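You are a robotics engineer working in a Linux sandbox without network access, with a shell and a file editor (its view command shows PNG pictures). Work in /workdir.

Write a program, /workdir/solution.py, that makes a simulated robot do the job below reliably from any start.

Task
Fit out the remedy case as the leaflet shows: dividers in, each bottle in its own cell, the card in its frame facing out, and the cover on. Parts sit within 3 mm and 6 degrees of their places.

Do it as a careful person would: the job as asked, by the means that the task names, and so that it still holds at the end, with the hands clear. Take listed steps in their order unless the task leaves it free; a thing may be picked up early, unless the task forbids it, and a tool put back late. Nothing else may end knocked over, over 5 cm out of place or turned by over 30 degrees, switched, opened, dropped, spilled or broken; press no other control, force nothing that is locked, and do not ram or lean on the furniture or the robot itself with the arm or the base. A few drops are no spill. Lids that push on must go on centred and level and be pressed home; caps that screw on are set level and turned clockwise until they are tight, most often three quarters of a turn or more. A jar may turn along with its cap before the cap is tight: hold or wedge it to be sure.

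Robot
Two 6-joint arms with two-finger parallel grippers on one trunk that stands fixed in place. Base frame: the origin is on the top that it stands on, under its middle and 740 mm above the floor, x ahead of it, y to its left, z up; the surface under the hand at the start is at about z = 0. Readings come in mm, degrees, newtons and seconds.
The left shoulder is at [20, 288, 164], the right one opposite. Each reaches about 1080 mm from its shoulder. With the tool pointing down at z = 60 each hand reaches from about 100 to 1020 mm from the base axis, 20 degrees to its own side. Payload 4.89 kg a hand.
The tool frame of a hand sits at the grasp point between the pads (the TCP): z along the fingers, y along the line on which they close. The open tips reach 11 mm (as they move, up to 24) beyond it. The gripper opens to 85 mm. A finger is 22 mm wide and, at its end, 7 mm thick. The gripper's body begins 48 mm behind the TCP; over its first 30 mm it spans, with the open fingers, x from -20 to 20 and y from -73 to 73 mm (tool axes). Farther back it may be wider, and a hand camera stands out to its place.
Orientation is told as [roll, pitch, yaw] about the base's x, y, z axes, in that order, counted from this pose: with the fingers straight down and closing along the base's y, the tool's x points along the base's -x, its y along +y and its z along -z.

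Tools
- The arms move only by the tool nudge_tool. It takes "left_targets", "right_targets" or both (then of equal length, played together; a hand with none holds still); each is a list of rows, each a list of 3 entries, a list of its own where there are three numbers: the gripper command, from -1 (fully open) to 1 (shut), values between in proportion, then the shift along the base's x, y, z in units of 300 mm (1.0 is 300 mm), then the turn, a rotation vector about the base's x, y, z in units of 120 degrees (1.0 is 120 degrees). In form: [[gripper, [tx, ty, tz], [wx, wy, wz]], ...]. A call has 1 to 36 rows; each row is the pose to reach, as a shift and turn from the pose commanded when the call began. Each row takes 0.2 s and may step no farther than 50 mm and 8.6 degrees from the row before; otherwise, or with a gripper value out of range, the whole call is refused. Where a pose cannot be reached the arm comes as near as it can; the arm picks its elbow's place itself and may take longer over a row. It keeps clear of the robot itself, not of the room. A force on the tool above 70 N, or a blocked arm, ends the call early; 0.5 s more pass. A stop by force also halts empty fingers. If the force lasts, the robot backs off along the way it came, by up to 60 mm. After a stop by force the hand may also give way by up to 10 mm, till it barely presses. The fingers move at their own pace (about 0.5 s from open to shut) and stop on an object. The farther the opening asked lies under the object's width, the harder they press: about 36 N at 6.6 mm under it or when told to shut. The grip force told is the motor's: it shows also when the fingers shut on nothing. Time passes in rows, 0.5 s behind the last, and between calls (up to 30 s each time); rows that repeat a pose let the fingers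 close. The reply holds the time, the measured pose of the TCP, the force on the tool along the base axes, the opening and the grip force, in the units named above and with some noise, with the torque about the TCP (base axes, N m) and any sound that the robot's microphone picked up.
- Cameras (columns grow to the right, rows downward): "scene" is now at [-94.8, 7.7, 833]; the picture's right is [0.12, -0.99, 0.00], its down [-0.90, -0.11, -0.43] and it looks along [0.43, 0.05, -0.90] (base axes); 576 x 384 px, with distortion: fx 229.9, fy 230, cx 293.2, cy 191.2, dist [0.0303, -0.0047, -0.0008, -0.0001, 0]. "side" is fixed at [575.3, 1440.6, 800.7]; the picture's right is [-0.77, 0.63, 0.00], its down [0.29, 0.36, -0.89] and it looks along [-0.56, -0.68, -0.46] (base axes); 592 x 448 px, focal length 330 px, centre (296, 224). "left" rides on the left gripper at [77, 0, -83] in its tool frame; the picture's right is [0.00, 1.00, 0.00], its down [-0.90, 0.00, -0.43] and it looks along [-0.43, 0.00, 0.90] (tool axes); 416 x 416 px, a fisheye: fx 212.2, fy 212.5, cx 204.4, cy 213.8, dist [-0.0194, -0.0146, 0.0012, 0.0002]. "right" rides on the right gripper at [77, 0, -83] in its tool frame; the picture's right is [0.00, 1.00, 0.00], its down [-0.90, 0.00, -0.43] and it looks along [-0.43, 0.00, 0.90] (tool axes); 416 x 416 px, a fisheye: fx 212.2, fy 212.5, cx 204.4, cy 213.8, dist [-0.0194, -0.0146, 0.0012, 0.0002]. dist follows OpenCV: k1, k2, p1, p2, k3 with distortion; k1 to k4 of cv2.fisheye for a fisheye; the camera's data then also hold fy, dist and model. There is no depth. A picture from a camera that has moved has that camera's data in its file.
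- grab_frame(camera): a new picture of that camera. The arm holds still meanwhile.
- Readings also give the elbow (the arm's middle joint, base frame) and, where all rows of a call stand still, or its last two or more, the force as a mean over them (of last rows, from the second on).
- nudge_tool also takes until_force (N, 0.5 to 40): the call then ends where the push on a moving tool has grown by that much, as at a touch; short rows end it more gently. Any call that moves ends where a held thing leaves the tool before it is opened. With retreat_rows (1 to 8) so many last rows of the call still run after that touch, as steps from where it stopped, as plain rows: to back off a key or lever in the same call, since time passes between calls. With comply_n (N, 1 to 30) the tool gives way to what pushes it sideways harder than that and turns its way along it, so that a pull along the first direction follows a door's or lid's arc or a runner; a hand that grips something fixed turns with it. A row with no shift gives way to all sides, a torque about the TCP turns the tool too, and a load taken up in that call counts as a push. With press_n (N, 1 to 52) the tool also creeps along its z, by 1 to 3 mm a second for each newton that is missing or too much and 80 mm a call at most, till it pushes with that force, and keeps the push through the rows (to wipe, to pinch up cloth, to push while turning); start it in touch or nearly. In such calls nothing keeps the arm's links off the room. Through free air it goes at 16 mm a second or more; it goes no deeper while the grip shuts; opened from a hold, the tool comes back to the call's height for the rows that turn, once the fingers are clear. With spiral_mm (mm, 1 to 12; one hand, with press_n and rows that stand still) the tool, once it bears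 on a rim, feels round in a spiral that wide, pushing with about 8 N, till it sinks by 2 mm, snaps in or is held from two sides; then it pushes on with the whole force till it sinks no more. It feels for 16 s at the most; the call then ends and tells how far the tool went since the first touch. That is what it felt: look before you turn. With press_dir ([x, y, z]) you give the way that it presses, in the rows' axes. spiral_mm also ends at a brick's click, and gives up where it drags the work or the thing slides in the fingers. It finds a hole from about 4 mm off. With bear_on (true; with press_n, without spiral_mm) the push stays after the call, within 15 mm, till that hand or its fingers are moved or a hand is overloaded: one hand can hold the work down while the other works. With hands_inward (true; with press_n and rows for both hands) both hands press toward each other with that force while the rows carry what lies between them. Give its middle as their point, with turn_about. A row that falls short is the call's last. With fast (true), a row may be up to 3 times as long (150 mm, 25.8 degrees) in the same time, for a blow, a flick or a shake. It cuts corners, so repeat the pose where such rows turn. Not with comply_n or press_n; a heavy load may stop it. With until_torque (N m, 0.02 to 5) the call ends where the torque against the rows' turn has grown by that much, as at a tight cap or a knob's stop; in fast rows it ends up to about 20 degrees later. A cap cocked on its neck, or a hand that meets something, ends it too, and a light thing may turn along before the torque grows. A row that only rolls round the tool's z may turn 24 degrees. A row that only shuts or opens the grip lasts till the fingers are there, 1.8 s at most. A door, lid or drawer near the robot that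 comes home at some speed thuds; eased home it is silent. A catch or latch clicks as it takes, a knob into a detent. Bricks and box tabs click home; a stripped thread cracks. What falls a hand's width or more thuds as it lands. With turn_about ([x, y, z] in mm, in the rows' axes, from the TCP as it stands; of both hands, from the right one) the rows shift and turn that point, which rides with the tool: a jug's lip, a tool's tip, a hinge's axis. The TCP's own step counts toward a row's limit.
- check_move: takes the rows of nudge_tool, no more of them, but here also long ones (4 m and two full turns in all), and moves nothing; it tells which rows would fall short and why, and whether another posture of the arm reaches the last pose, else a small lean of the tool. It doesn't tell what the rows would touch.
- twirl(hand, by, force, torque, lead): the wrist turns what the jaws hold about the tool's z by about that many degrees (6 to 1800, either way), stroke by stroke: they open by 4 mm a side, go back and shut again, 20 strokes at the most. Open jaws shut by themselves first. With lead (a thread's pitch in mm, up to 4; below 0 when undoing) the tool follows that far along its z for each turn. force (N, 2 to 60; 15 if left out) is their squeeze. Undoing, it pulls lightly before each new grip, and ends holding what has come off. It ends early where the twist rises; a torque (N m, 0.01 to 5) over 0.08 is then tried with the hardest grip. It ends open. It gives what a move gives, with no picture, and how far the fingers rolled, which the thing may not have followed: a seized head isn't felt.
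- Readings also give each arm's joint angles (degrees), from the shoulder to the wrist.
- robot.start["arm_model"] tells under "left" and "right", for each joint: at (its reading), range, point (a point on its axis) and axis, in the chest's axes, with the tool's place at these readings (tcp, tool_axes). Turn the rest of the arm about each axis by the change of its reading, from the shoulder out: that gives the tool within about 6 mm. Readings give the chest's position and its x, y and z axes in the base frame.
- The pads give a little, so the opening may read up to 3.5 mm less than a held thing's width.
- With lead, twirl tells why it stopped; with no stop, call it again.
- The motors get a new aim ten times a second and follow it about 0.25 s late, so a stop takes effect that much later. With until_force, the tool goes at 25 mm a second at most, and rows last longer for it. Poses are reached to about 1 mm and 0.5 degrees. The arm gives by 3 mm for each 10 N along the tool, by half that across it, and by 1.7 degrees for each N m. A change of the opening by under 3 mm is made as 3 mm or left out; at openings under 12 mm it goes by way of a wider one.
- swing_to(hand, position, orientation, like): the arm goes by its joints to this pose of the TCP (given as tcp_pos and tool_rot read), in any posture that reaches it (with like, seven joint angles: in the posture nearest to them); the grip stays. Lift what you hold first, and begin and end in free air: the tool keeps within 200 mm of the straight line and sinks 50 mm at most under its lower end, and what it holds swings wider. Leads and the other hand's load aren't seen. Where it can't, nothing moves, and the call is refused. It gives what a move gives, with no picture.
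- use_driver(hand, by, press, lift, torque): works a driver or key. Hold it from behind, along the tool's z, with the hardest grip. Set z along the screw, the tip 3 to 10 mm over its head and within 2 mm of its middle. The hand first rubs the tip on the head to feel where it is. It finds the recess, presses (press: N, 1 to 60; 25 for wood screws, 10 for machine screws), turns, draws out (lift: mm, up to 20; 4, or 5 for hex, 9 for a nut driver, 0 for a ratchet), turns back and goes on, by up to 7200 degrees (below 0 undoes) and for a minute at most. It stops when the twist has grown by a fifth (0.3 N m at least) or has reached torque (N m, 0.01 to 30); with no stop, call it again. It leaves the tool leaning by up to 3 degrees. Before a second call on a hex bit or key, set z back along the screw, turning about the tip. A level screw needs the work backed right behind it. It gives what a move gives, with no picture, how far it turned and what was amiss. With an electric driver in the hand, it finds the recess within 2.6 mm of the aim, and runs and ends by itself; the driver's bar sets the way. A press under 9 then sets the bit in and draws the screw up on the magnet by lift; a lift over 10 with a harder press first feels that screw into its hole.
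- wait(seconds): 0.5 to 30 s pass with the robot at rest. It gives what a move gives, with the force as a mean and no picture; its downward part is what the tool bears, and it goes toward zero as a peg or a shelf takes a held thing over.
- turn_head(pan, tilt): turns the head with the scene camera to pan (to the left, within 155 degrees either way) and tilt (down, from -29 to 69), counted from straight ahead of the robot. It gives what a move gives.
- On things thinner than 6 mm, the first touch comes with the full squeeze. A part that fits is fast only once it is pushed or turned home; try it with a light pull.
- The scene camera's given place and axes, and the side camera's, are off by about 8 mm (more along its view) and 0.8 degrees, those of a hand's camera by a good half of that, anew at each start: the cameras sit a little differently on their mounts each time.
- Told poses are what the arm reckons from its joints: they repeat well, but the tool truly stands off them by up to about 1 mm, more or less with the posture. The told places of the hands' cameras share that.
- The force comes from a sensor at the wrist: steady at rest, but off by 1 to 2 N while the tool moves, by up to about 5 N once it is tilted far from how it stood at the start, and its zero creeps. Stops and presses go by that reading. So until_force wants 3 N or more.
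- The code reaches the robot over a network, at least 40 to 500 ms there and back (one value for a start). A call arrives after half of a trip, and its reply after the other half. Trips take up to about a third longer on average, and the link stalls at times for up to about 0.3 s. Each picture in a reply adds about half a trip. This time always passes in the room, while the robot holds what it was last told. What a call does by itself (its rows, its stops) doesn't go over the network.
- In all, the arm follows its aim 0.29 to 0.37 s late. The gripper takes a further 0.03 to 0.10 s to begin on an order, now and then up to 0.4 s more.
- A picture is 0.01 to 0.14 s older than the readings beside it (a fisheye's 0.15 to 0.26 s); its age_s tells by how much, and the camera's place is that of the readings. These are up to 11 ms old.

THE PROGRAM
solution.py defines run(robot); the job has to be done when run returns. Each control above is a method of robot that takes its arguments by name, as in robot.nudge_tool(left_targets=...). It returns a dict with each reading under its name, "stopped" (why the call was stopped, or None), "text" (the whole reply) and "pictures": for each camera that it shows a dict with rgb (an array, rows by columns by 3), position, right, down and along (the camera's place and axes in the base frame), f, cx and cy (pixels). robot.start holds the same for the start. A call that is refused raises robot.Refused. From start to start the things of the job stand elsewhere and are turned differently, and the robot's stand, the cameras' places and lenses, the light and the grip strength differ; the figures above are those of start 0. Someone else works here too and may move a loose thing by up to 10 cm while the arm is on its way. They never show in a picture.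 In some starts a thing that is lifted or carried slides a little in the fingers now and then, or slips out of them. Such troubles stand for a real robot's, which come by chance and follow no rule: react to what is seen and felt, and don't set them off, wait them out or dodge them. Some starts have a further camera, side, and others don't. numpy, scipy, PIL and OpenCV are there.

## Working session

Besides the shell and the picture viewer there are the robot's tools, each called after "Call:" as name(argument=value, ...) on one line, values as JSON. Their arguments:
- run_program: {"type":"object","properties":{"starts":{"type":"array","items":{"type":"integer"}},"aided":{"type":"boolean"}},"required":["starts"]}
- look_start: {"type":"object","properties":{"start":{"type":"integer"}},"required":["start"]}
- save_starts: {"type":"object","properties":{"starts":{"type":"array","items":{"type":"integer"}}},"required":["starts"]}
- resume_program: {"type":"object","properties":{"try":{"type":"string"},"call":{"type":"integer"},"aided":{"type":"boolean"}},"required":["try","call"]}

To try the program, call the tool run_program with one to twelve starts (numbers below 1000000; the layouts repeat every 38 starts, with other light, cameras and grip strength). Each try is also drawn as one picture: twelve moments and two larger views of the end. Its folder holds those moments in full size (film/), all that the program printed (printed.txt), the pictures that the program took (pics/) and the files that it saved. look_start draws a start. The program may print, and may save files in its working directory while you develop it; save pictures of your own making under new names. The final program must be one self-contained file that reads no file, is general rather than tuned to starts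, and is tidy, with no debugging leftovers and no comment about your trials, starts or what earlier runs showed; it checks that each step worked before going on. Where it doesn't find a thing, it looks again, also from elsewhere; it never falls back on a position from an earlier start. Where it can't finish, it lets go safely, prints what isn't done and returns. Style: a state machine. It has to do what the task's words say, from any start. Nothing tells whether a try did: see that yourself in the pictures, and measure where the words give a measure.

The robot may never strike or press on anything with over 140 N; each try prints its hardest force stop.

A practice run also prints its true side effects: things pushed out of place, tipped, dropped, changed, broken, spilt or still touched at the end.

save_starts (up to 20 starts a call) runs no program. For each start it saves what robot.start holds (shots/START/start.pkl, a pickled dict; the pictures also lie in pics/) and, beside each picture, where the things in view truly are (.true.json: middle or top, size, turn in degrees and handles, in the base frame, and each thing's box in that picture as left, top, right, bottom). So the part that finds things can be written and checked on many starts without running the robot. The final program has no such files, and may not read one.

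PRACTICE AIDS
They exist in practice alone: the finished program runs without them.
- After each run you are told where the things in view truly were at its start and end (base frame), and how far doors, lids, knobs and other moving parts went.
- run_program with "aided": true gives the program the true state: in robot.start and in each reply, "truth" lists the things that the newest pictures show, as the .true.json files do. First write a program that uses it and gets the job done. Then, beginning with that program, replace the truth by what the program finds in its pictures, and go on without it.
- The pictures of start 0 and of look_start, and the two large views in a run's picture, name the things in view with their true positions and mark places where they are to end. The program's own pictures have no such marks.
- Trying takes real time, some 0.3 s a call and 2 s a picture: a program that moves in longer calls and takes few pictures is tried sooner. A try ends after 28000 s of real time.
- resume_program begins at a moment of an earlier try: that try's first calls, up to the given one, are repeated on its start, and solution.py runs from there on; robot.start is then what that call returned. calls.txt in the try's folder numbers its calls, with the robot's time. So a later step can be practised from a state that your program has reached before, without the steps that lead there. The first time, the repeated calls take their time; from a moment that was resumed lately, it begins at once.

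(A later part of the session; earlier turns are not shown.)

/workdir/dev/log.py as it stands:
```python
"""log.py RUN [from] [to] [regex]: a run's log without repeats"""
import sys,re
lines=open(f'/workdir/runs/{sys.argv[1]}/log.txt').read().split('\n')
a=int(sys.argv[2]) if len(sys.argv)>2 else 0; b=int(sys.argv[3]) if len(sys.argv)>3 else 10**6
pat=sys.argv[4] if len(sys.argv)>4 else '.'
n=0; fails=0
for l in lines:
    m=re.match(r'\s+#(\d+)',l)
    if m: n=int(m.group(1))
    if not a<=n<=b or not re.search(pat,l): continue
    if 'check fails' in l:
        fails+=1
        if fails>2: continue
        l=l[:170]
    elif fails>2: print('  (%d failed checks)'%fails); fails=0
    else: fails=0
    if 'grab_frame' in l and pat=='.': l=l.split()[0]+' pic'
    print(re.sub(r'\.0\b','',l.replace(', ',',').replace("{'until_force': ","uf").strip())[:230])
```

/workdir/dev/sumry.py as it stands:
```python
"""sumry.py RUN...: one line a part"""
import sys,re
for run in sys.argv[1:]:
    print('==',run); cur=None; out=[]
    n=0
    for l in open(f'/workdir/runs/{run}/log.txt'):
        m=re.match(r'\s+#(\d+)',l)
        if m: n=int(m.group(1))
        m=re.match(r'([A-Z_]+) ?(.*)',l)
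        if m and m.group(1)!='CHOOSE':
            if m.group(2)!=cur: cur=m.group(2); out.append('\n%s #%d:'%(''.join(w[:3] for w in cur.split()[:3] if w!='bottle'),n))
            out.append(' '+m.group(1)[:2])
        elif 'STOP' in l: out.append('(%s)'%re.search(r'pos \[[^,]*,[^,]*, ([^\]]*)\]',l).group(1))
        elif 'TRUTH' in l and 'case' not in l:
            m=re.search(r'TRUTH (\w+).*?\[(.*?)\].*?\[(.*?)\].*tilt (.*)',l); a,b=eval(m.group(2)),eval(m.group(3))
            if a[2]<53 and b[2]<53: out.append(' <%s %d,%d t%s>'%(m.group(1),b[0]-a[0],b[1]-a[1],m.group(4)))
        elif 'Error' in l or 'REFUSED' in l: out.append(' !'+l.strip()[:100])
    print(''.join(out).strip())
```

Call:
run_program(starts=[2,16,20,21,23,24,30,36], aided=true)

```text
start 2: the program ran to its end; ended at 1532 s after 773 calls; force stops 0; side effects: none; picture: runs/026_start2/film.png
truly, at the start (base frame, mm): walnut remedy case middle [310.0, 159.0, 24.0], turned -87.0 degrees; long divider middle [317.0, 377.0, 22.0], turned -75.0 degrees; long divider middle [352.0, 386.0, 22.0], turned -75.0 degrees; short divider middle [213.0, 349.0, 22.0], turned -75.0 degrees; short divider middle [248.0, 359.0, 22.0], turned -75.0 degrees; short divider middle [282.0, 368.0, 22.0], turned -75.0 degrees; yarrow dropper bottle middle [121.0, -242.0, 52.0], turned -17.0 degrees; arnica dropper bottle middle [332.0, 4.0, 52.0], turned -177.0 degrees; valerian dropper bottle middle [407.0, -227.0, 52.0], turned -176.0 degrees; nettle dropper bottle middle [477.0, -197.0, 52.0], turned -34.0 degrees; sage spray bottle middle [366.0, -67.0, 47.0], turned -168.0 degrees; chamomile spray bottle middle [295.0, -123.0, 47.0], turned 154.0 degrees; hawthorn spray bottle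 middle [226.0, -22.0, 47.0], turned -7.0 degrees; juniper spray bottle middle [223.0, -133.0, 47.0], turned 120.0 degrees; skullcap pill bottle middle [139.0, -137.0, 35.0], turned -17.0 degrees; fennel pill bottle middle [165.0, 203.0, 35.0], turned -173.0 degrees
truly, at the end (base frame, mm): walnut remedy case middle [315.0, 157.0, 24.0], turned -87.0 degrees; long divider middle [297.0, 156.0, 24.0], turned 93.0 degrees; long divider middle [341.0, 158.0, 24.0], turned -87.0 degrees; short divider middle [317.0, 201.0, 24.0], turned 3.0 degrees; short divider middle [321.0, 113.0, 24.0], turned 3.0 degrees; short divider middle [319.0, 157.0, 24.0], turned 3.0 degrees; yarrow dropper bottle middle [360.0, 225.0, 60.0], turned -13.0 degrees; arnica dropper bottle middle [347.0, 19.0, 17.0], turned 135.0 degrees; valerian dropper bottle middle [364.0, 138.0, 60.0], turned -143.0 degrees; nettle dropper bottle middle [365.0, 93.0, 60.0], turned 14.0 degrees; sage spray bottle middle [316.0, 223.0, 55.0], turned -165.0 degrees; chamomile spray bottle middle [317.0, 179.0, 55.0], turned -142.0 degrees; hawthorn spray bottle middle [319.0, 135.0, 55.0], turned -94.0 degrees; juniper spray bottle middle [321.0, 91.0, 55.0], turned 138.0 degrees; skullcap pill bottle middle [272.0, 221.0, 43.0], turned -58.0 degrees; fennel pill bottle middle [273.0, 177.0, 43.0], turned 112.0 degrees
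Not done: yellow dropper bottle, yellow pill bottle, red pill bottle, card, cover
calls 773 real 2229 cpu 186 tries 1111113111151179000

start 16: the program ran to its end; ended at 1412 s after 670 calls; force stops 0; side effects: none; picture: runs/026_start16/film.png
truly, at the start (base frame, mm): walnut remedy case middle [191.0, 73.0, 24.0], turned 160.0 degrees; long divider middle [445.0, 299.0, 22.0], turned -90.0 degrees; long divider middle [481.0, 299.0, 22.0], turned -90.0 degrees; short divider middle [337.0, 298.0, 22.0], turned -90.0 degrees; short divider middle [373.0, 298.0, 22.0], turned -90.0 degrees; short divider middle [409.0, 299.0, 22.0], turned -90.0 degrees; yarrow dropper bottle middle [351.0, -130.0, 52.0], turned 58.0 degrees; arnica dropper bottle middle [444.0, -117.0, 52.0], turned -56.0 degrees; valerian dropper bottle middle [80.0, -150.0, 52.0], turned -71.0 degrees; nettle dropper bottle middle [253.0, -120.0, 52.0], turned -174.0 degrees; sage spray bottle middle [325.0, -336.0, 47.0], turned 0.0 degrees; chamomile spray bottle middle [509.0, -130.0, 47.0], turned 12.0 degrees; hawthorn spray bottle middle [323.0, -241.0, 47.0], turned 38.0 degrees; juniper spray bottle middle [354.0, 23.0, 47.0], turned -6.0 degrees; skullcap pill bottle middle [480.0, -223.0, 35.0], turned 41.0 degrees; fennel pill bottle middle [379.0, -329.0, 35.0], turned -176.0 degrees
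truly, at the end (base frame, mm): walnut remedy case middle [184.0, 69.0, 24.0], turned 160.0 degrees; long divider middle [191.0, 86.0, 24.0], turned 160.0 degrees; long divider middle [176.0, 44.0, 24.0], turned 160.0 degrees; short divider middle [225.0, 51.0, 24.0], turned -110.0 degrees; short divider middle [142.0, 80.0, 24.0], turned -110.0 degrees; short divider middle [183.0, 65.0, 24.0], turned -110.0 degrees; yarrow dropper bottle middle [231.0, 2.0, 60.0], turned 54.0 degrees; arnica dropper bottle middle [189.0, 17.0, 60.0], turned 77.0 degrees; valerian dropper bottle middle [148.0, 31.0, 60.0], turned -75.0 degrees; nettle dropper bottle middle [106.0, 46.0, 60.0], turned -13.0 degrees; sage spray bottle middle [245.0, 43.0, 55.0], turned 70.0 degrees; chamomile spray bottle middle [203.0, 58.0, 55.0], turned -22.0 degrees; hawthorn spray bottle middle [162.0, 73.0, 55.0], turned 169.0 degrees; juniper spray bottle middle [121.0, 87.0, 55.0], turned -26.0 degrees; skullcap pill bottle middle [260.0, 84.0, 43.0], turned 81.0 degrees; fennel pill bottle middle [218.0, 99.0, 43.0], turned -147.0 degrees
The case is fitted out.
calls 670 real 2130 cpu 135 tries 1111115111161131111

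start 20: the program ran to its end; ended at 1739 s after 833 calls; force stops 0; side effects: none; picture: runs/026_start20/film.png
truly, at the start (base frame, mm): walnut remedy case middle [160.0, 140.0, 24.0], turned -16.0 degrees; long divider middle [361.0, 388.0, 22.0], turned -109.0 degrees; long divider middle [395.0, 377.0, 22.0], turned -109.0 degrees; short divider middle [259.0, 422.0, 22.0], turned -109.0 degrees; short divider middle [293.0, 411.0, 22.0], turned -109.0 degrees; short divider middle [327.0, 400.0, 22.0], turned -109.0 degrees; yarrow dropper bottle middle [462.0, -80.0, 52.0], turned 158.0 degrees; arnica dropper bottle middle [499.0, -242.0, 52.0], turned 114.0 degrees; valerian dropper bottle middle [542.0, -21.0, 52.0], turned 73.0 degrees; nettle dropper bottle middle [417.0, -139.0, 52.0], turned -19.0 degrees; sage spray bottle middle [501.0, -157.0, 47.0], turned -43.0 degrees; chamomile spray bottle middle [384.0, 239.0, 47.0], turned -129.0 degrees; hawthorn spray bottle middle [198.0, -30.0, 47.0], turned -158.0 degrees; juniper spray bottle middle [385.0, 145.0, 47.0], turned -9.0 degrees; skullcap pill bottle middle [112.0, -63.0, 35.0], turned -42.0 degrees; fennel pill bottle middle [224.0, -219.0, 35.0], turned -22.0 degrees
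truly, at the end (base frame, mm): walnut remedy case middle [157.0, 139.0, 24.0], turned -16.0 degrees; long divider middle [151.0, 122.0, 24.0], turned 164.0 degrees; long divider middle [164.0, 164.0, 24.0], turned 164.0 degrees; short divider middle [116.0, 155.0, 24.0], turned -106.0 degrees; short divider middle [200.0, 131.0, 24.0], turned -106.0 degrees; short divider middle [158.0, 143.0, 24.0], turned 74.0 degrees; yarrow dropper bottle middle [107.0, 203.0, 60.0], turned -158.0 degrees; arnica dropper bottle middle [149.0, 192.0, 60.0], turned 90.0 degrees; valerian dropper bottle middle [191.0, 179.0, 60.0], turned 58.0 degrees; nettle dropper bottle middle [233.0, 166.0, 60.0], turned -20.0 degrees; sage spray bottle middle [94.0, 161.0, 55.0], turned 20.0 degrees; chamomile spray bottle middle [136.0, 149.0, 55.0], turned -130.0 degrees; hawthorn spray bottle middle [178.0, 136.0, 55.0], turned 90.0 degrees; juniper spray bottle middle [220.0, 125.0, 55.0], turned -11.0 degrees; skullcap pill bottle middle [83.0, 119.0, 43.0], turned -60.0 degrees; fennel pill bottle middle [123.0, 107.0, 43.0], turned -101.0 degrees
The case is fitted out.
calls 833 real 2557 cpu 163 tries 1111114111151151214

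start 21: the program ran to its end; ended at 1024 s after 582 calls; force stops 0; side effects: none; picture: runs/026_start21/film.png
truly, at the start (base frame, mm): walnut remedy case middle [291.0, 25.0, 24.0], turned -93.0 degrees; long divider middle [329.0, 288.0, 22.0], turned -107.0 degrees; long divider middle [363.0, 278.0, 22.0], turned -107.0 degrees; short divider middle [225.0, 319.0, 22.0], turned -107.0 degrees; short divider middle [260.0, 309.0, 22.0], turned -107.0 degrees; short divider middle [294.0, 298.0, 22.0], turned -107.0 degrees; yarrow dropper bottle middle [186.0, -118.0, 52.0], turned -173.0 degrees; arnica dropper bottle middle [370.0, -246.0, 52.0], turned -169.0 degrees; valerian dropper bottle middle [493.0, -250.0, 52.0], turned 171.0 degrees; nettle dropper bottle middle [280.0, -134.0, 52.0], turned -78.0 degrees; sage spray bottle middle [357.0, -359.0, 47.0], turned 156.0 degrees; chamomile spray bottle middle [453.0, 223.0, 47.0], turned 29.0 degrees; hawthorn spray bottle middle [125.0, -127.0, 47.0], turned 25.0 degrees; juniper spray bottle middle [249.0, -232.0, 47.0], turned 80.0 degrees; skullcap pill bottle middle [436.0, -148.0, 35.0], turned 154.0 degrees; fennel pill bottle middle [250.0, 185.0, 35.0], turned -57.0 degrees
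truly, at the end (base frame, mm): walnut remedy case middle [283.0, 24.0, 24.0], turned -93.0 degrees; long divider middle [265.0, 25.0, 24.0], turned 87.0 degrees; long divider middle [309.0, 23.0, 24.0], turned -93.0 degrees; short divider middle [289.0, 68.0, 24.0], turned 177.0 degrees; short divider middle [285.0, -20.0, 24.0], turned 177.0 degrees; short divider middle [287.0, 24.0, 24.0], turned 177.0 degrees; yarrow dropper bottle middle [334.0, 87.0, 60.0], turned -176.0 degrees; arnica dropper bottle middle [349.0, -246.0, 17.0], turned -91.0 degrees; valerian dropper bottle middle [330.0, 0.0, 60.0], turned -147.0 degrees; nettle dropper bottle middle [327.0, -44.0, 60.0], turned -51.0 degrees; sage spray bottle middle [290.0, 90.0, 55.0], turned -161.0 degrees; chamomile spray bottle middle [288.0, 46.0, 55.0], turned 71.0 degrees; hawthorn spray bottle middle [285.0, 1.0, 55.0], turned -10.0 degrees; juniper spray bottle middle [283.0, -42.0, 55.0], turned 107.0 degrees; skullcap pill bottle middle [246.0, 91.0, 43.0], turned 136.0 degrees; fennel pill bottle middle [290.0, -150.0, 18.0], turned 96.0 degrees
Not done: yellow dropper bottle, green pill bottle, yellow pill bottle, red pill bottle, card, cover
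calls 582 real 1579 cpu 120 tries 1111113111141190000

start 23: the program ran to its end; ended at 2086 s after 1319 calls; force stops 0; side effects: none; picture: runs/026_start23/film.png
truly, at the start (base frame, mm): walnut remedy case middle [292.0, 163.0, 24.0], turned 93.0 degrees; long divider middle [323.0, 382.0, 22.0], turned -121.0 degrees; long divider middle [354.0, 364.0, 22.0], turned -121.0 degrees; short divider middle [231.0, 437.0, 22.0], turned -121.0 degrees; short divider middle [261.0, 419.0, 22.0], turned -121.0 degrees; short divider middle [292.0, 401.0, 22.0], turned -121.0 degrees; yarrow dropper bottle middle [173.0, -100.0, 52.0], turned 169.0 degrees; arnica dropper bottle middle [443.0, -60.0, 52.0], turned -163.0 degrees; valerian dropper bottle middle [253.0, -126.0, 52.0], turned -176.0 degrees; nettle dropper bottle middle [512.0, -15.0, 52.0], turned -121.0 degrees; sage spray bottle middle [161.0, -18.0, 47.0], turned -73.0 degrees; chamomile spray bottle middle [390.0, 14.0, 47.0], turned 116.0 degrees; hawthorn spray bottle middle [374.0, -90.0, 47.0], turned -120.0 degrees; juniper spray bottle middle [62.0, -133.0, 47.0], turned 64.0 degrees; skullcap pill bottle middle [343.0, -180.0, 35.0], turned 89.0 degrees; fennel pill bottle middle [162.0, 185.0, 35.0], turned -8.0 degrees
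truly, at the end (base frame, mm): walnut remedy case middle [284.0, 160.0, 24.0], turned 93.0 degrees; long divider middle [302.0, 161.0, 24.0], turned -87.0 degrees; long divider middle [258.0, 159.0, 24.0], turned -87.0 degrees; short divider middle [282.0, 116.0, 24.0], turned -177.0 degrees; short divider middle [277.0, 204.0, 24.0], turned -177.0 degrees; short divider middle [280.0, 160.0, 24.0], turned -177.0 degrees; yarrow dropper bottle middle [239.0, 93.0, 60.0], turned 172.0 degrees; arnica dropper bottle middle [236.0, 135.0, 60.0], turned -105.0 degrees; valerian dropper bottle middle [235.0, 180.0, 60.0], turned -144.0 degrees; nettle dropper bottle middle [231.0, 223.0, 60.0], turned -89.0 degrees; sage spray bottle middle [282.0, 94.0, 55.0], turned -100.0 degrees; chamomile spray bottle middle [280.0, 137.0, 55.0], turned 118.0 degrees; hawthorn spray bottle middle [278.0, 181.0, 55.0], turned -101.0 degrees; juniper spray bottle middle [276.0, 226.0, 55.0], turned 36.0 degrees; skullcap pill bottle middle [327.0, 96.0, 43.0], turned 76.0 degrees; fennel pill bottle middle [325.0, 140.0, 43.0], turned -88.0 degrees
Not done: card, cover
calls 1319 real 3019 cpu 231 tries 1111115131151141190

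start 24: the program ran to its end; ended at 1345 s after 647 calls; force stops 0; side effects: none; picture: runs/026_start24/film.png
truly, at the start (base frame, mm): walnut remedy case middle [300.0, -99.0, 24.0], turned -89.0 degrees; long divider middle [470.0, 202.0, 22.0], turned -65.0 degrees; long divider middle [503.0, 218.0, 22.0], turned -65.0 degrees; short divider middle [373.0, 156.0, 22.0], turned -65.0 degrees; short divider middle [405.0, 171.0, 22.0], turned -65.0 degrees; short divider middle [438.0, 187.0, 22.0], turned -65.0 degrees; yarrow dropper bottle middle [485.0, -267.0, 52.0], turned -168.0 degrees; arnica dropper bottle middle [206.0, 132.0, 52.0], turned -105.0 degrees; valerian dropper bottle middle [443.0, -361.0, 52.0], turned -78.0 degrees; nettle dropper bottle middle [278.0, -349.0, 52.0], turned 16.0 degrees; sage spray bottle middle [163.0, -50.0, 47.0], turned 166.0 degrees; chamomile spray bottle middle [423.0, -267.0, 47.0], turned -32.0 degrees; hawthorn spray bottle middle [110.0, -114.0, 47.0], turned 20.0 degrees; juniper spray bottle middle [362.0, -301.0, 47.0], turned -23.0 degrees; skullcap pill bottle middle [81.0, -197.0, 35.0], turned 59.0 degrees; fennel pill bottle middle [589.0, -315.0, 35.0], turned 147.0 degrees
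truly, at the end (base frame, mm): walnut remedy case middle [304.0, -103.0, 24.0], turned -89.0 degrees; yarrow dropper bottle middle [350.0, -37.0, 60.0], turned -137.0 degrees; valerian dropper bottle middle [352.0, -124.0, 60.0], turned -2.0 degrees; nettle dropper bottle middle [353.0, -169.0, 60.0], turned 92.0 degrees; chamomile spray bottle middle [308.0, -81.0, 55.0], turned 13.0 degrees; juniper spray bottle middle [309.0, -169.0, 55.0], turned 23.0 degrees; fennel pill bottle middle [263.0, -82.0, 43.0], turned -169.0 degrees; ginger pill bottle middle [264.0, -127.0, 43.0], turned 149.0 degrees; first aid card middle [230.0, -104.0, 35.0], turned -89.0 degrees; walnut case cover middle [308.0, -104.0, 92.0], turned -89.0 degrees
The case is fitted out.
calls 647 real 2014 cpu 118 tries 1112114111141131112

start 30: the program ran to its end; ended at 1370 s after 775 calls; force stops 0; side effects: none; picture: runs/026_start30/film.png
truly, at the start (base frame, mm): walnut remedy case middle [277.0, 165.0, 24.0], turned -177.0 degrees; long divider middle [373.0, 371.0, 22.0], turned -122.0 degrees; long divider middle [403.0, 352.0, 22.0], turned -122.0 degrees; short divider middle [281.0, 427.0, 22.0], turned -122.0 degrees; short divider middle [311.0, 409.0, 22.0], turned -122.0 degrees; short divider middle [342.0, 390.0, 22.0], turned -122.0 degrees; yarrow dropper bottle middle [462.0, 0.0, 52.0], turned 86.0 degrees; arnica dropper bottle middle [314.0, 32.0, 52.0], turned 50.0 degrees; valerian dropper bottle middle [280.0, -116.0, 52.0], turned 22.0 degrees; nettle dropper bottle middle [133.0, -152.0, 52.0], turned -170.0 degrees; sage spray bottle middle [72.0, 91.0, 47.0], turned 52.0 degrees; chamomile spray bottle middle [550.0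, -160.0, 47.0], turned -16.0 degrees; hawthorn spray bottle middle [271.0, -230.0, 47.0], turned -92.0 degrees; juniper spray bottle middle [344.0, -191.0, 47.0], turned 53.0 degrees; skullcap pill bottle middle [276.0, -37.0, 35.0], turned 41.0 degrees; fennel pill bottle middle [347.0, -124.0, 35.0], turned -57.0 degrees
truly, at the end (base frame, mm): walnut remedy case middle [274.0, 164.0, 24.0], turned -177.0 degrees; long divider middle [273.0, 182.0, 24.0], turned -177.0 degrees; long divider middle [275.0, 138.0, 24.0], turned -177.0 degrees; short divider middle [318.0, 163.0, 24.0], turned -87.0 degrees; short divider middle [230.0, 158.0, 24.0], turned 93.0 degrees; short divider middle [274.0, 160.0, 24.0], turned -87.0 degrees; yarrow dropper bottle middle [341.0, 120.0, 60.0], turned 90.0 degrees; arnica dropper bottle middle [298.0, 116.0, 60.0], turned 43.0 degrees; valerian dropper bottle middle [255.0, 115.0, 60.0], turned -155.0 degrees; nettle dropper bottle middle [209.0, 112.0, 60.0], turned 179.0 degrees; sage spray bottle middle [339.0, 164.0, 55.0], turned 26.0 degrees; chamomile spray bottle middle [296.0, 162.0, 55.0], turned -72.0 degrees; hawthorn spray bottle middle [251.0, 159.0, 55.0], turned 170.0 degrees; juniper spray bottle middle [208.0, 156.0, 55.0], turned 86.0 degrees; skullcap pill bottle middle [337.0, 208.0, 43.0], turned 59.0 degrees; fennel pill bottle middle [293.0, 205.0, 43.0], turned 42.0 degrees
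The case is fitted out.
calls 775 real 2109 cpu 151 tries 1111123331151151111

start 36: the program ran to its end; ended at 1797 s after 1188 calls; force stops 0; side effects: none; picture: runs/026_start36/film.png
truly, at the start (base frame, mm): walnut remedy case middle [218.0, -63.0, 24.0], turned -94.0 degrees; long divider middle [178.0, 175.0, 22.0], turned -93.0 degrees; long divider middle [213.0, 173.0, 22.0], turned -93.0 degrees; short divider middle [70.0, 182.0, 22.0], turned -93.0 degrees; short divider middle [106.0, 180.0, 22.0], turned -93.0 degrees; short divider middle [142.0, 178.0, 22.0], turned -93.0 degrees; yarrow dropper bottle middle [16.0, -221.0, 52.0], turned -72.0 degrees; arnica dropper bottle middle [221.0, -266.0, 52.0], turned 53.0 degrees; valerian dropper bottle middle [93.0, -16.0, 52.0], turned 151.0 degrees; nettle dropper bottle middle [150.0, -311.0, 52.0], turned 38.0 degrees; sage spray bottle middle [54.0, -84.0, 47.0], turned -79.0 degrees; chamomile spray bottle middle [124.0, -212.0, 47.0], turned 29.0 degrees; hawthorn spray bottle middle [285.0, -220.0, 47.0], turned -95.0 degrees; juniper spray bottle middle [429.0, -191.0, 47.0], turned -89.0 degrees; skullcap pill bottle middle [402.0, -353.0, 35.0], turned 89.0 degrees; fennel pill bottle middle [287.0, -470.0, 35.0], turned 5.0 degrees
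truly, at the end (base frame, mm): walnut remedy case middle [212.0, -68.0, 24.0], turned -94.0 degrees; long divider middle [194.0, -67.0, 24.0], turned -94.0 degrees; long divider middle [238.0, -70.0, 24.0], turned -94.0 degrees; short divider middle [219.0, -24.0, 24.0], turned 176.0 degrees; short divider middle [213.0, -112.0, 24.0], turned 177.0 degrees; short divider middle [216.0, -68.0, 24.0], turned 176.0 degrees; yarrow dropper bottle middle [263.0, -6.0, 60.0], turned -90.0 degrees; arnica dropper bottle middle [244.0, -264.0, 17.0], turned 92.0 degrees; valerian dropper bottle middle [258.0, -93.0, 60.0], turned -167.0 degrees; nettle dropper bottle middle [255.0, -137.0, 60.0], turned 95.0 degrees; sage spray bottle middle [220.0, -3.0, 55.0], turned -140.0 degrees; chamomile spray bottle middle [217.0, -47.0, 55.0], turned 51.0 degrees; hawthorn spray bottle middle [300.0, -218.0, 16.0], turned -79.0 degrees; juniper spray bottle middle [211.0, -135.0, 55.0], turned -122.0 degrees; skullcap pill bottle middle [175.0, 1.0, 43.0], turned 101.0 degrees; fennel pill bottle middle [173.0, -45.0, 43.0], turned 171.0 degrees
Not done: yellow dropper bottle, red spray bottle, card, cover
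calls 1188 real 2811 cpu 315 tries 3111119111191131300
```

```bash
cd /workdir; python3 dev/sumry.py $(ls runs | grep ^026) | grep -Ev '^[a-z0-9]+ #[0-9]+: AP GR CA IN(\([0-9.]+\))+ RE CH$|#0: SU$'
```

```text
== 026_start16
yeldro #190: AP GR CA RE SE AP SE
redspr #329: AP GR CA RE SE AP GR SE(32.6) <hawthorn 6,0 t90> <hawthorn 12,0 t90> AP AP GR SE(90.1) AP GR CA IN(95.0) RE CH
grepil #463: AP GR CA RE SE AP GR CA IN(86.7) RE CH
yeldro #563: AP GR SE(86.9) AP GR CA IN(93.2) RE CH
car #597: IN AP GR CA IN(88.9) RE CH
cov #642: AP GR CA IN(154.6)(146.6) RE CH FI
== 026_start2
yeldro #250: AP GR CA RE SE AP SE
redspr #391: AP GR CA RE SE AP GR SE(32.8) <hawthorn 1,0 t90> <hawthorn -2,0 t90> AP GR SE(88.5) AP GR CA IN(94.7) RE CH
grepil #524: AP GR CA RE SE AP GR SE(33.7) <fennel 0,0 t90> <fennel -1,-6 t90> <fennel -3,-8 t90> AP AP GR SE(33.9) <fennel 0,0 t89> AP GR SE(81.0) AP GR CA IN(87.0) RE CH
yelpil #642: AP GR CA(208.7) RE SE SE AP AP GR(103.1) AP GR(102.8) AP GR(103.0) AP GR(102.9) AP GR(102.9) AP GR(102.8) AP GR(103.0) AP GR(102.8) FI
== 026_start20
yeldro #203: AP GR CA RE SE AP GR SE(84.6) AP GR CA IN(93.3) RE CH
redspr #352: AP GR CA RE SE AP GR SE(32.9) <hawthorn 0,0 t90> AP GR SE(88.9) AP GR CA IN(94.7) RE CH
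grepil #482: AP GR CA RE SE AP GR SE(36.6) <fennel 0,0 t87> <fennel 1,-2 t90> AP GR SE(81.5) AP GR CA IN(86.2) RE CH
car #613: IN
car #636: IN AP GR CA IN(89.9) RE CH
cov #687: AP GR CA IN(153.4)(160.2)(159.3)(159.2)(158.9)(159.4)(158.5)(158.3)(157.2) SE(114.4) SE AP GR CA SE(139.7) SE AP GR CA IN(154.6)(146.2) RE CH FI
== 026_start21
yeldro #195: AP GR CA RE SE AP SE
redspr #337: AP GR CA RE SE AP GR SE(86.4) AP GR CA IN(95.2) RE CH
grepil #449: AP GR CA RE SE AP GR SE(32.9) <fennel 0,6 t90> <fennel 0,7 t90> AP AP GR <fennel -59,-3 t90> AP AP AP GR AP GR AP GR AP GR AP GR FI
== 026_start23
yeldro #209: AP GR CA RE SE AP SE
gredro #302: AP GR CA(152.0) RE SE AP GR CA IN(93.0) RE CH
redspr #397: AP GR CA <arnica 2,-8 t90> RE SE AP SE
grepil #507: AP GR CA <fennel 6,-1 t90> RE SE AP GR SE(77.4) AP GR CA IN(90.1) RE CH
yeldro #621: AP GR SE(84.3) AP GR CA IN(92.9) RE CH
redspr #654: AP GR SE(86.5) AP GR CA IN(95.0) RE CH
car #687: IN AP SE AP SE AP SE AP SE AP SE AP SE AP SE AP SE AP SE AP SE AP SE AP SE FI
== 026_start24
shodiv2 #123: AP GR CA IN(85.5) CA IN(85.4)(45.6) RE CH
yeldro #204: AP GR CA RE SE AP GR SE(84.6) AP GR CA IN(92.9) RE CH
redspr #355: AP GR CA RE SE AP GR SE(89.1) AP GR CA IN(94.9) RE CH
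grepil #467: AP GR CA RE SE AP GR CA IN(87.0) RE CH
car #574: IN AP GR CA IN(88.9) RE CH
cov #615: AP AP GR CA IN(154.6)(146.6) RE CH FI
== 026_start30
yeldro #192: AP GR CA RE SE AP GR CA IN(92.9) RE CH
redspr #322: AP GR CA RE SE AP GR SE(32.6) <hawthorn 0,0 t90> AP GR SE(90.0) AP GR CA IN(94.8) RE CH
grepil #452: AP GR CA RE SE AP SE
grepil #563: AP GR SE(81.4) AP GR CA IN(86.4) RE CH
car #596: IN
car #636: IN
car #676: IN
car #699: IN AP GR CA IN(90.5)(86.6)(85.0) RE CH
cov #747: AP GR CA IN(154.7)(146.7) RE CH FI
== 026_start36
londiv1 #48: AP GR CA(167.8) RE SE AP GR CA IN(83.5)(43.6) RE CH
yeldro #249: AP GR CA RE SE AP SE
redspr #416: AP GR CA RE SE AP SE
grepil #523: AP GR CA RE SE AP GR CA IN(88.0) RE CH
redpil #602: AP GR AP GR AP GR CA IN(87.9) RE CH
yeldro #682: AP SE
redspr #710: AP SE
yeldro #738: AP SE
redspr #766: AP SE
yeldro #794: AP SE
redspr #822: AP SE
yeldro #850: AP SE
redspr #878: AP SE
yeldro #906: AP SE
redspr #934: AP SE
yeldro #962: AP SE
redspr #990: AP SE
yeldro #1018: AP SE
redspr #1046: AP SE
yeldro #1074: AP SE
redspr #1102: AP SE
yeldro #1130: AP SE
redspr #1158: AP SE
yeldro #1186: FI
```

```bash
cd /workdir; python3 dev/log.py 026_start23 687 760 | cut -c1-220 | head -70
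```

```text
#687 pic
fit see_case q 0.73 n 641 at [279.7,159.2,0,0,0,92.5] moved [0.1,0.1,0,0,0,-0]
fit offset_in_case q 0.66 n 64 at [278.5,180.9,8,0,0,92.5] moved [0.5,-0.5,0,0,0,0]
CHOOSE
INSPECT card
#689 1414s r rows 17  pos [229.7,191.8,190.1] rot [-0.1,0.3,146.8] F [0.7,0.4,0.5] T [-0.05,0.08,0] w 34
#690 pic
#692 1422s r rows 28  pos [330,126.5,189.8] rot [0.1,0.3,-33.1] F [0.4,0.4,0.9] T [-0.07,0.05,0.01] w 34
#693 pic
fit see_case q 0.83 n 1501 at [279.6,159.5,0,0,0,92.6] moved [0.4,0.1,0,0,0,0.1]
fit offset_in_case q 0.63 n 132 at [237.3,91.1,8,0,0,92.6] moved [-1.1,0.3,0,0,0,0]
fit offset_in_case q 0.63 n 125 at [235.1,134.7,8,0,0,92.6] moved [0.1,0.9,0,0,0,0]
fit offset_in_case q 0.58 n 119 at [234,180,8,0,0,92.6] moved [-0.4,1.3,0,0,0,0]
fit offset_in_case q 0.61 n 124 at [230.9,223.5,8,0,0,92.6] moved [1.1,1,0,0,0,0]
fit offset_in_case q 0.78 n 119 at [281.6,92.9,8,0,0,92.6] moved [-1.3,0,0,0,0,0]
fit offset_in_case q 0.74 n 98 at [279.6,137.1,8,0,0,92.6] moved [0.4,0.3,0,0,0,0]
fit offset_in_case q 0.51 n 98 at [277.2,181,8,0,0,92.6] moved [0.4,0.8,0,0,0,0]
fit offset_in_case q 0.72 n 121 at [276.5,225.5,8,0,0,92.6] moved [1,-0.4,0,0,0,0]
fit offset_in_case q 0.71 n 115 at [326.7,94.9,8,0,0,92.6] moved [-0.6,-0.2,0,0,0,0]
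fit offset_in_case q 0.58 n 104 at [324.5,139.3,8,0,0,92.6] moved [-0.2,0,0,0,0,0]
fit offset_in_case q 0.59 n 107 at [322,182,8,0,0,92.6] moved [2,-0.3,0,0,0,0]
fit offset_in_case q 0.51 n 113 at [319.8,227.7,8,0,0,92.6] moved [1.4,0.1,0,0,0,0]
CHOOSE
APPROACH card
#695 1430s r rows 18  pos [449.6,-286.2,600.5] rot [0.1,-0.1,-0.1] F [0.7,0.6,0.8] T [-0.09,0.09,-0.01] w 34
#696 check fails: left hand would fall short: row 16,17,18,19 (row 16: the arm would meet the robot's body; short by 31 mm and 2 degrees; another posture of the
#697 check fails: left hand would fall short: row 16,17 (row 16: the arm would meet the robot's body; short by 31 mm and 2 degrees; no clear posture reaches the la
  (24 failed checks)
SEARCH card
#721 1447s l rows 20  pos [329.7,380.6,329.3] rot [0.2,10.2,0] F [-0.2,0.8,-0.5] T [-0.08,0.01,0.03] w 16.6
#722 pic
#724 1451s l rows 7  pos [470,379.8,299.6] rot [0,0,0] F [0.4,0.2,-0.8] T [-0.02,0.07,0.02] w 16.6
#725 pic
#727 1455s l rows 9  pos [470.4,160.1,299.5] rot [0,0,0] F [0.3,0.4,-0.2] T [-0.04,0.06,0.01] w 16.6
#728 pic
#730 1458s l rows 7  pos [330.1,160.1,330] rot [0.1,9.9,0] F [0.6,0,-0.9] T [0.01,0.11,0.02] w 16.6
#731 pic
#733 1462s l rows 12  pos [449.9,285.8,599.7] rot [0,0.3,-0.1] F [0.7,-0.1,0.2] T [0.02,0.09,0] w 16.6
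#735 1466s r rows 11  pos [330.1,-230.1,329.8] rot [0.2,9.9,0.1] F [0.8,0.5,1] T [-0.06,0.08,0.03] w 34
#736 pic
#738 1470s r rows 7  pos [469.6,-230.1,300.1] rot [0,0,0.1] F [0.7,0.5,1.2] T [-0.08,0.09,0.02] w 34
#739 pic
#741 1474s r rows 9  pos [470.2,-29.7,299.8] rot [0,0,0.1] F [0.3,0.2,1] T [-0.03,0.02,0.02] w 34
#742 pic
#744 1477s r rows 7  pos [329.7,-30.2,330.6] rot [-0.1,10.1,0.1] F [0.6,0.2,0.8] T [-0.04,0.05,0.01] w 34
#745 pic
fit see_case q 0.71 n 4292 at [279.9,159.8,0,0,0,92.8] moved [0.2,-0.3,0,0,0,0.2]
fit see_rack q 0.78 n 173 at [291.9,401.1,0,0,0,-120.3] moved [-0.6,-1.1,0,0,0,0.8]
CHOOSE
APPROACH card
#747 1486s r rows 13  pos [449.9,-286.1,600.1] rot [-0.3,0,0.1] F [0.4,0.4,0.5] T [-0.07,0.06,0.01] w 34
#748 check fails: left hand would fall short: row 15,16,17,18 (row 15: the arm would meet the robot's body; short by 34 mm and 4 degrees; another posture of the
#749 check fails: left hand would fall short: row 15,16 (row 15: the arm would meet the robot's body; short by 34 mm and 4 degrees; no clear posture reaches the la
```

```bash
cd /workdir; python3 dev/log.py 026_start20 687 790 | cut -c1-200 | head -130
```

```text
#687 pic
fit see_case q 0.53 n 351 at [158.2,143.3,0,0,0,-16.1] moved [-0.1,0.5,0,0,0,-0]
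fit see_case q 0.50 n 363 at [158.2,143.3,0,0,0,-16.1] moved [-0,-0,0,0,0,-0]
fit see_case q 0.14 n 998 at [152.9,-1,0,0,0,0.9] moved [-2.1,5,0,0,0,0.9]
fit see_case q 0.13 n 1012 at [153.2,0,0,0,0,-0.4] moved [-2.1,5.9,0,0,0,2.6]
fit see_case q 0.13 n 540 at [38.6,189.9,0,0,0,-93.1] moved [-3.5,6.1,0,0,0,-3.1]
CHOOSE
APPROACH cover
#689 1433s l rows 19  pos [165.8,818.1,599.7] rot [0.1,0.3,93.9] F [-0.4,0.3,-0.5] T [-0.05,-0.07,0.02] w 37.5
#691 1437s r rows 13  pos [494.3,140,159.8] rot [0,0.2,30.2] F [-1.8,0.9,0.4] T [-0.13,-0.27,0.03] w 0
#692 1439s r rows 3  pos [494.2,140.1,159.9] rot [0,0.2,30.2] F [-1.5,0.9,0.5] T [-0.13,-0.23,0.03] w 49.6
#693 pic
fit find_cover q 0.54 n 186 at [496,139.4,0,0,0,90] moved [0.3,-0.8,0,0,0,0]
fit find_cover q 0.55 n 186 at [496,139.4,0,0,0,90] moved [0.3,-0.8,0,0,0,-3]
fit find_cover q 0.53 n 185 at [496,139.5,0,0,0,90] moved [0.4,-0.8,0,0,0,3]
GRASP cover
#694 1442s r rows 2  pos [495.8,139.6,136.3] rot [0,0.2,30.2] F [-1.6,0.8,0.5] T [-0.1,-0.21,0.03] w 49.6
#695 1444s r rows 7 uf6} pos [496,139.2,106.2] rot [0,-0.1,29.9] F [-1.6,0.6,0.2] T [-0.08,-0.22,0.04] w 49.6
#696 1446s r rows 3  pos [496.2,139.3,106.4] rot [0,-0.2,29.9] F [-1.7,0.5,0.6] T [-0.05,-0.16,0] w 25.5
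#697 pic
fit see_hold q 0.51 n 161 at [496.1,138.9,-0,-0.2,-0.1,90.1] moved [-0.6,0.5,0,0,0,0.2]
CARRY cover
#698 1450s r rows 10  pos [495.6,139.2,236.2] rot [0,-0.2,29.9] F [-1.6,0.6,-2.5] T [-0.07,-0.22,0.02] w 25.5
#700 1453s l rows 10  pos [-87.5,804.3,599.7] rot [0.1,0.1,129.7] F [-1.1,0.9,-0.8] T [-0.13,-0.16,0] w 37.5
#702 1458s r rows 13  pos [136,231.5,236.6] rot [-0.1,-0.1,103.7] F [-1.1,0.3,-3.1] T [-0.03,-0.14,0.02] w 25.5
#703 pic
fit see_case q 0.74 n 368 at [158.5,142.7,0,0,0,-15.8] moved [0.5,-0.4,0,0,0,0.3]
INSERT cover
#704 1460s r rows 4  pos [158.6,143.1,231.1] rot [-0.1,-0.2,104] F [-1.7,1.1,-2.8] T [-0.15,-0.23,0.03] w 25.5
#705 1464s r rows 14 uf5} pos [158.2,143.5,168.7] rot [-0.1,-0.2,104.1] F [-1.7,0.7,-2.4] T [-0.08,-0.24,0.04] w 25.5
#706 1469s r rows 19 uf18} pos [158.4,143.5,153.4] rot [-0.1,-0.3,106.6] F [-1.4,0.6,-1.6] T [-0.03,-0.24,0.09] w 25.5 STOP stopped in row 18 (right hand): the force on the tool changed by as much as 
#707 pic
held hawthorn spray [-13.3,-16.5,-98.4] tilt 0
fit see_hold q 0.24 n 159 at [158,142,48,0,0,167.9] moved [0.5,1.7,0,0,0,1.2]
fit see_hold q 0.13 n 160 at [158.6,143.2,48,0,0,164.6] moved [0.2,0.4,0,0,0,-2.2]
#708 1471s r rows 3  pos [150.6,137.3,162.3] rot [-2.8,-1.3,104.3] F [0.5,1.9,-2.6] T [-0.05,-0.22,0.18] w 25.5
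#709 1474s r rows 36 uf15} pos [149.7,138.1,160.2] rot [-2.8,-1.4,104.1] F [-1.4,1.2,-1.3] T [0.01,-0.23,0] w 25.5 STOP stopped in row 11 (right hand): the force on the tool changed by as much as was 
#710 1477s r rows 25 uf20} pos [149.2,138.3,159.3] rot [-2.9,-1.4,104.2] F [-1.1,1.4,-2.1] T [0.01,-0.27,0.04] w 25.5 STOP stopped in row 11 (right hand): the force on the tool changed by as much as w
#711 1478s r rows 3  pos [165.9,148,164.8] rot [2.6,0.9,104.2] F [-2.5,-0.4,1.2] T [0.05,-0.36,0.01] w 25.5
#712 1481s r rows 36 uf15} pos [167.4,148.7,159.2] rot [2.9,0.9,104.2] F [-1.5,1.6,-1.4] T [-0.08,-0.33,0.08] w 25.5 STOP stopped in row 10 (right hand): the force on the tool changed by as much as wa
#713 1484s r rows 24 uf20} pos [167.5,148.9,158.9] rot [3,0.8,104.2] F [-1.9,0.6,-2.4] T [-0.04,-0.29,0.03] w 25.5 STOP stopped in row 10 (right hand): the force on the tool changed by as much as was 
#714 1486s r rows 3  pos [150.1,136.6,162.5] rot [-2.8,-1.5,104.3] F [-1.6,0.6,-2.9] T [-0.04,-0.24,0.01] w 25.5
#715 1489s r rows 36 uf15} pos [151.7,139.4,159.4] rot [-2.7,-1.8,104.3] F [-1.1,0.7,-1.7] T [-0.01,-0.25,-0.01] w 25.5 STOP stopped in row 15 (right hand): the force on the tool changed by as much as
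#716 1492s r rows 25 uf20} pos [150.8,139.2,158.5] rot [-2.6,-1.8,104.4] F [-1.5,0.8,-2] T [-0.03,-0.18,0.03] w 25.5 STOP stopped in row 11 (right hand): the force on the tool changed by as much as wa
#717 1494s r rows 3  pos [166.6,148.2,163.9] rot [2.5,1,104] F [-2.6,0.1,-0.1] T [-0.07,-0.48,-0.01] w 25.2
#718 1498s r rows 36 uf15} pos [165.1,147.8,158.3] rot [2.5,0.8,104.3] F [-1.5,1,-1.1] T [-0.05,-0.14,0.02] w 25.5 STOP stopped in row 14 (right hand): the force on the tool changed by as much as was 
#719 1501s r rows 24 uf20} pos [166.5,148.6,157.2] rot [1.9,0.6,104.4] F [0.1,2,-1.3] T [-0.04,-0.28,0.12] w 25.2 STOP stopped in row 13 (right hand): the force on the tool changed by as much as was a
SET_ASIDE cover
#720 1504s r rows 9  pos [165.7,147.8,275.1] rot [2.4,1.1,104.3] F [-1.5,-0.3,-2.4] T [0.06,-0.21,0.01] w 25.2
#722 1508s r rows 13  pos [495.9,139.9,274.7] rot [-0.1,-0.4,29.8] F [-1.6,0.8,-2.6] T [-0.11,-0.21,0.02] w 25.5
#723 1509s r rows 2  pos [495.7,140,274.9] rot [-0.1,-0.4,29.8] F [-1.9,1.1,-2.5] T [-0.16,-0.26,0.01] w 25.5
#724 1517s r rows 36 uf4} pos [495.6,140.3,114.4] rot [-0.1,-0.4,29.8] F [-0.7,0.9,-1.6] T [-0.23,-0.11,0.09] w 25.5 STOP stopped in row 36 (right hand): the force on the tool changed by as much as wa
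#725 1519s r rows 3  pos [495.5,140.3,114.4] rot [-0.1,-0.4,29.8] F [-1.4,0.7,0.5] T [-0.09,-0.19,0.03] w 45.1
#726 1521s r rows 4  pos [495.3,140.4,160] rot [-0.1,-0.4,29.8] F [-1.1,1.5,-0.4] T [-0.21,-0.15,0.01] w 45.1
SEARCH cover
#728 1526s r rows 19  pos [449.7,-286.6,599.5] rot [0.2,-0.1,0.1] F [-1.3,0.9,-0.4] T [-0.12,-0.16,0.01] w 45.1
#730 1534s l rows 36  pos [329.9,279.9,329.9] rot [-0.1,10.1,0] F [-0.9,0.7,0.5] T [-0.11,-0.12,0.04] w 37.5
#731 pic
#733 1538s l rows 7  pos [470,280.3,300] rot [-0.2,0,0] F [-0.8,0.6,-0.1] T [-0.11,-0.11,0.02] w 37.5
#734 pic
#736 1542s l rows 9  pos [470,59.7,300] rot [-0.1,0,0] F [-0.6,0.8,-0.5] T [-0.14,-0.07,0.01] w 37.5
#737 pic
#739 1545s l rows 7  pos [330.1,59.8,329.9] rot [0,10.1,-0.1] F [-0.7,0.5,-0.4] T [-0.07,-0.08,0.04] w 37.5
#740 pic
#742 1549s l rows 13  pos [449.7,285.3,599.9] rot [-0.1,0,0] F [-1,0.9,-0.5] T [-0.14,-0.16,0] w 37.5
#744 1552s r rows 11  pos [329.9,-329.9,329.7] rot [-0.2,9.8,0] F [-1.3,1.2,0.6] T [-0.18,-0.17,0.08] w 45.1
#745 pic
#747 1556s r rows 7  pos [470,-330.2,300.6] rot [0,0.1,0] F [-2.4,0.9,-0.3] T [-0.13,-0.32,0.04] w 45.1
#748 pic
#750 1559s r rows 9  pos [469.8,-130.1,300.2] rot [0.1,0.1,0] F [-1.7,0.4,0.4] T [-0.05,-0.25,0.03] w 45.1
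#751 pic
#753 1562s r rows 7  pos [330,-130.1,329.5] rot [-0.1,9.8,0] F [-0.8,1,-0.4] T [-0.15,-0.09,0.06] w 45.1
#754 pic
fit see_case q 0.65 n 2860 at [157.4,143.6,0,0,0,-16.2] moved [-1.3,0.5,0,0,0,-0.5]
fit find_cover q 0.69 n 2191 at [494.1,140.6,0,0,0,86.4] moved [1.3,-1,0,0,0,-3.6]
fit find_cover q 0.69 n 2187 at [494.1,140.6,0,0,0,86.4] moved [1.4,-0.8,0,0,0,2.4]
fit find_cover q 0.69 n 2189 at [494.1,140.6,0,0,0,86.4] moved [1.3,-0.9,0,0,0,-0.6]
fit find_cover q 0.20 n 1675 at [172.9,124,45,0,0,161.7] moved [2.9,-1.8,0,0,0,2.7]
fit find_cover q 0.20 n 1658 at [171.7,124.4,45,0,0,160.1] moved [4.3,-1.5,0,0,0,4.1]
fit find_cover q 0.23 n 1691 at [170.3,127.5,45,0,0,163.8] moved [6.4,-4.4,0,0,0,1.8]
cpu 11.7
CHOOSE
APPROACH cover
#756 1579s l rows 19  pos [166.4,817.8,599.9] rot [0.2,0,93.8] F [-0.3,0.3,0.1] T [-0.06,-0.05,0] w 37.5
#758 1583s r rows 12  pos [494.3,140.7,159.8] rot [0.2,-0.1,56.3] F [-1.8,0.9,0.5] T [-0.13,-0.26,0.03] w 45.1
#759 1584s r rows 3  pos [494,140.9,160] rot [0.2,-0.1,56.3] F [-1.5,0.7,0.2] T [-0.1,-0.21,0.02] w 49.3
#760 pic
fit find_cover q 0.51 n 185 at [495.1,140,0,0,0,86.4] moved [1.3,-0.6,0,0,0,-3.6]
fit find_cover q 0.51 n 185 at [495.1,140,0,0,0,86.4] moved [1.4,-0.4,0,0,0,2.4]
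fit find_cover q 0.51 n 185 at [495.1,140,0,0,0,86.4] moved [1.4,-0.5,0,0,0,-0.6]
GRASP cover
#761 1587s r rows 2  pos [494.6,139.8,136.1] rot [0.2,-0.1,56.3] F [-1.1,0.5,0.1] T [-0.07,-0.15,0.03] w 49.3
#762 1589s r rows 7 uf6} pos [495.4,140.5,106.6] rot [0.2,-0.1,56.3] F [-2.1,0.8,0.2] T [-0.12,-0.29,0.05] w 49.3
#763 1591s r rows 3  pos [495.3,140.6,106.9] rot [-0.1,0.1,56.3] F [-2,0.4,0.5] T [-0.09,-0.39,-0.03] w 25.5
#764 pic
fit see_hold q 0.58 n 164 at [494.5,140,0,-0,0.1,86.8] moved [-0.4,0.8,0,0,0,0.5]
CARRY cover
#765 1594s r rows 10  pos [495,140.2,237] rot [-0.2,0.1,56.3] F [-1.6,0.2,-3.1] T [-0.03,-0.23,0.02] w 25.5
#767 1600s r rows 19  pos [75.4,231.4,237.1] rot [0.2,0,133.2] F [-1.5,-0.7,-2.7] T [0.02,-0.25,-0.03] w 25.2
#768 pic
fit see_case q 0.41 n 126 at [158.6,143.7,0,0,0,-16.7] moved [1.1,0.4,0,0,0,-0.4]
fit see_case q 0.41 n 131 at [158.7,143.8,0,0,0,-16.8] moved [0.1,0.1,0,0,0,-0.1]
fit see_case q 0.21 n 306 at [235.1,405.7,0,0,0,-0.3] moved [2.4,2.2,0,0,0,2.7]
fit see_case q 0.23 n 473 at [287.1,402,0,0,0,-7.1] moved [2,1,0,0,0,-1.1]
fit see_case q 0.13 n 619 at [287.7,249.7,0,0,0,-102] moved [-5.9,-1.4,0,0,0,3]
SET_ASIDE cover
#769 1605s r rows 4  pos [75.2,232.1,276.7] rot [0.2,0,133.3] F [-1.5,0.7,-3.3] T [-0.05,-0.19,0.01] w 25.2
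#771 1610s r rows 19  pos [496.1,140.3,276.8] rot [-0.3,-0.3,56.3] F [-1.4,0.8,-2.9] T [-0.08,-0.2,0.03] w 25.2
#772 1611s r rows 2  pos [496.2,140.4,276.9] rot [0,0.1,55.8] F [-1.2,0.4,-2.5] T [-0.01,-0.18,0.03] w 25.2
#773 1618s r rows 36 uf4} pos [496,140.7,139.7] rot [0,0.1,55.8] F [-1.4,0.6,-2.5] T [-0.07,-0.22,0.02] w 25.2 STOP stopped in row 31 (right hand): the force on the tool changed by as much as was aske
#774 1620s r rows 3  pos [495.8,140.7,139.8] rot [0,0.1,55.8] F [-1.7,0.6,0.4] T [-0.08,-0.24,0.03] w 44.8
#775 1622s r rows 4  pos [495.3,140.4,174.2] rot [0,0.1,55.8] F [-1,1,-0.1] T [-0.14,-0.15,0.01] w 44.8
SEARCH cover
#777 1627s r rows 19  pos [449.9,-286.9,600.5] rot [-0.2,-0.1,0] F [-1.5,1,0.1] T [-0.12,-0.21,0.02] w 44.8
#779 1633s l rows 23  pos [329.8,330.2,329.7] rot [0.2,10,-0.2] F [-0.8,1.2,0.2] T [-0.16,-0.11,0.04] w 37.5
#780 pic
#782 1636s l rows 7  pos [470.2,329.9,299.8] rot [0.2,0,-0.2] F [-0.6,0.7,-0.3] T [-0.12,-0.08,0] w 37.5
#783 pic
#785 1640s l rows 9  pos [470.1,109.6,300] rot [0.2,0,-0.2] F [-0.1,1.5,-0.1] T [-0.22,0,0] w 37.5
#786 pic
#788 1643s l rows 7  pos [330.6,109.9,329.4] rot [0,10.1,0.1] F [-0.7,0.2,-0.2] T [-0.01,-0.08,0.02] w 37.5
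#789 pic
```

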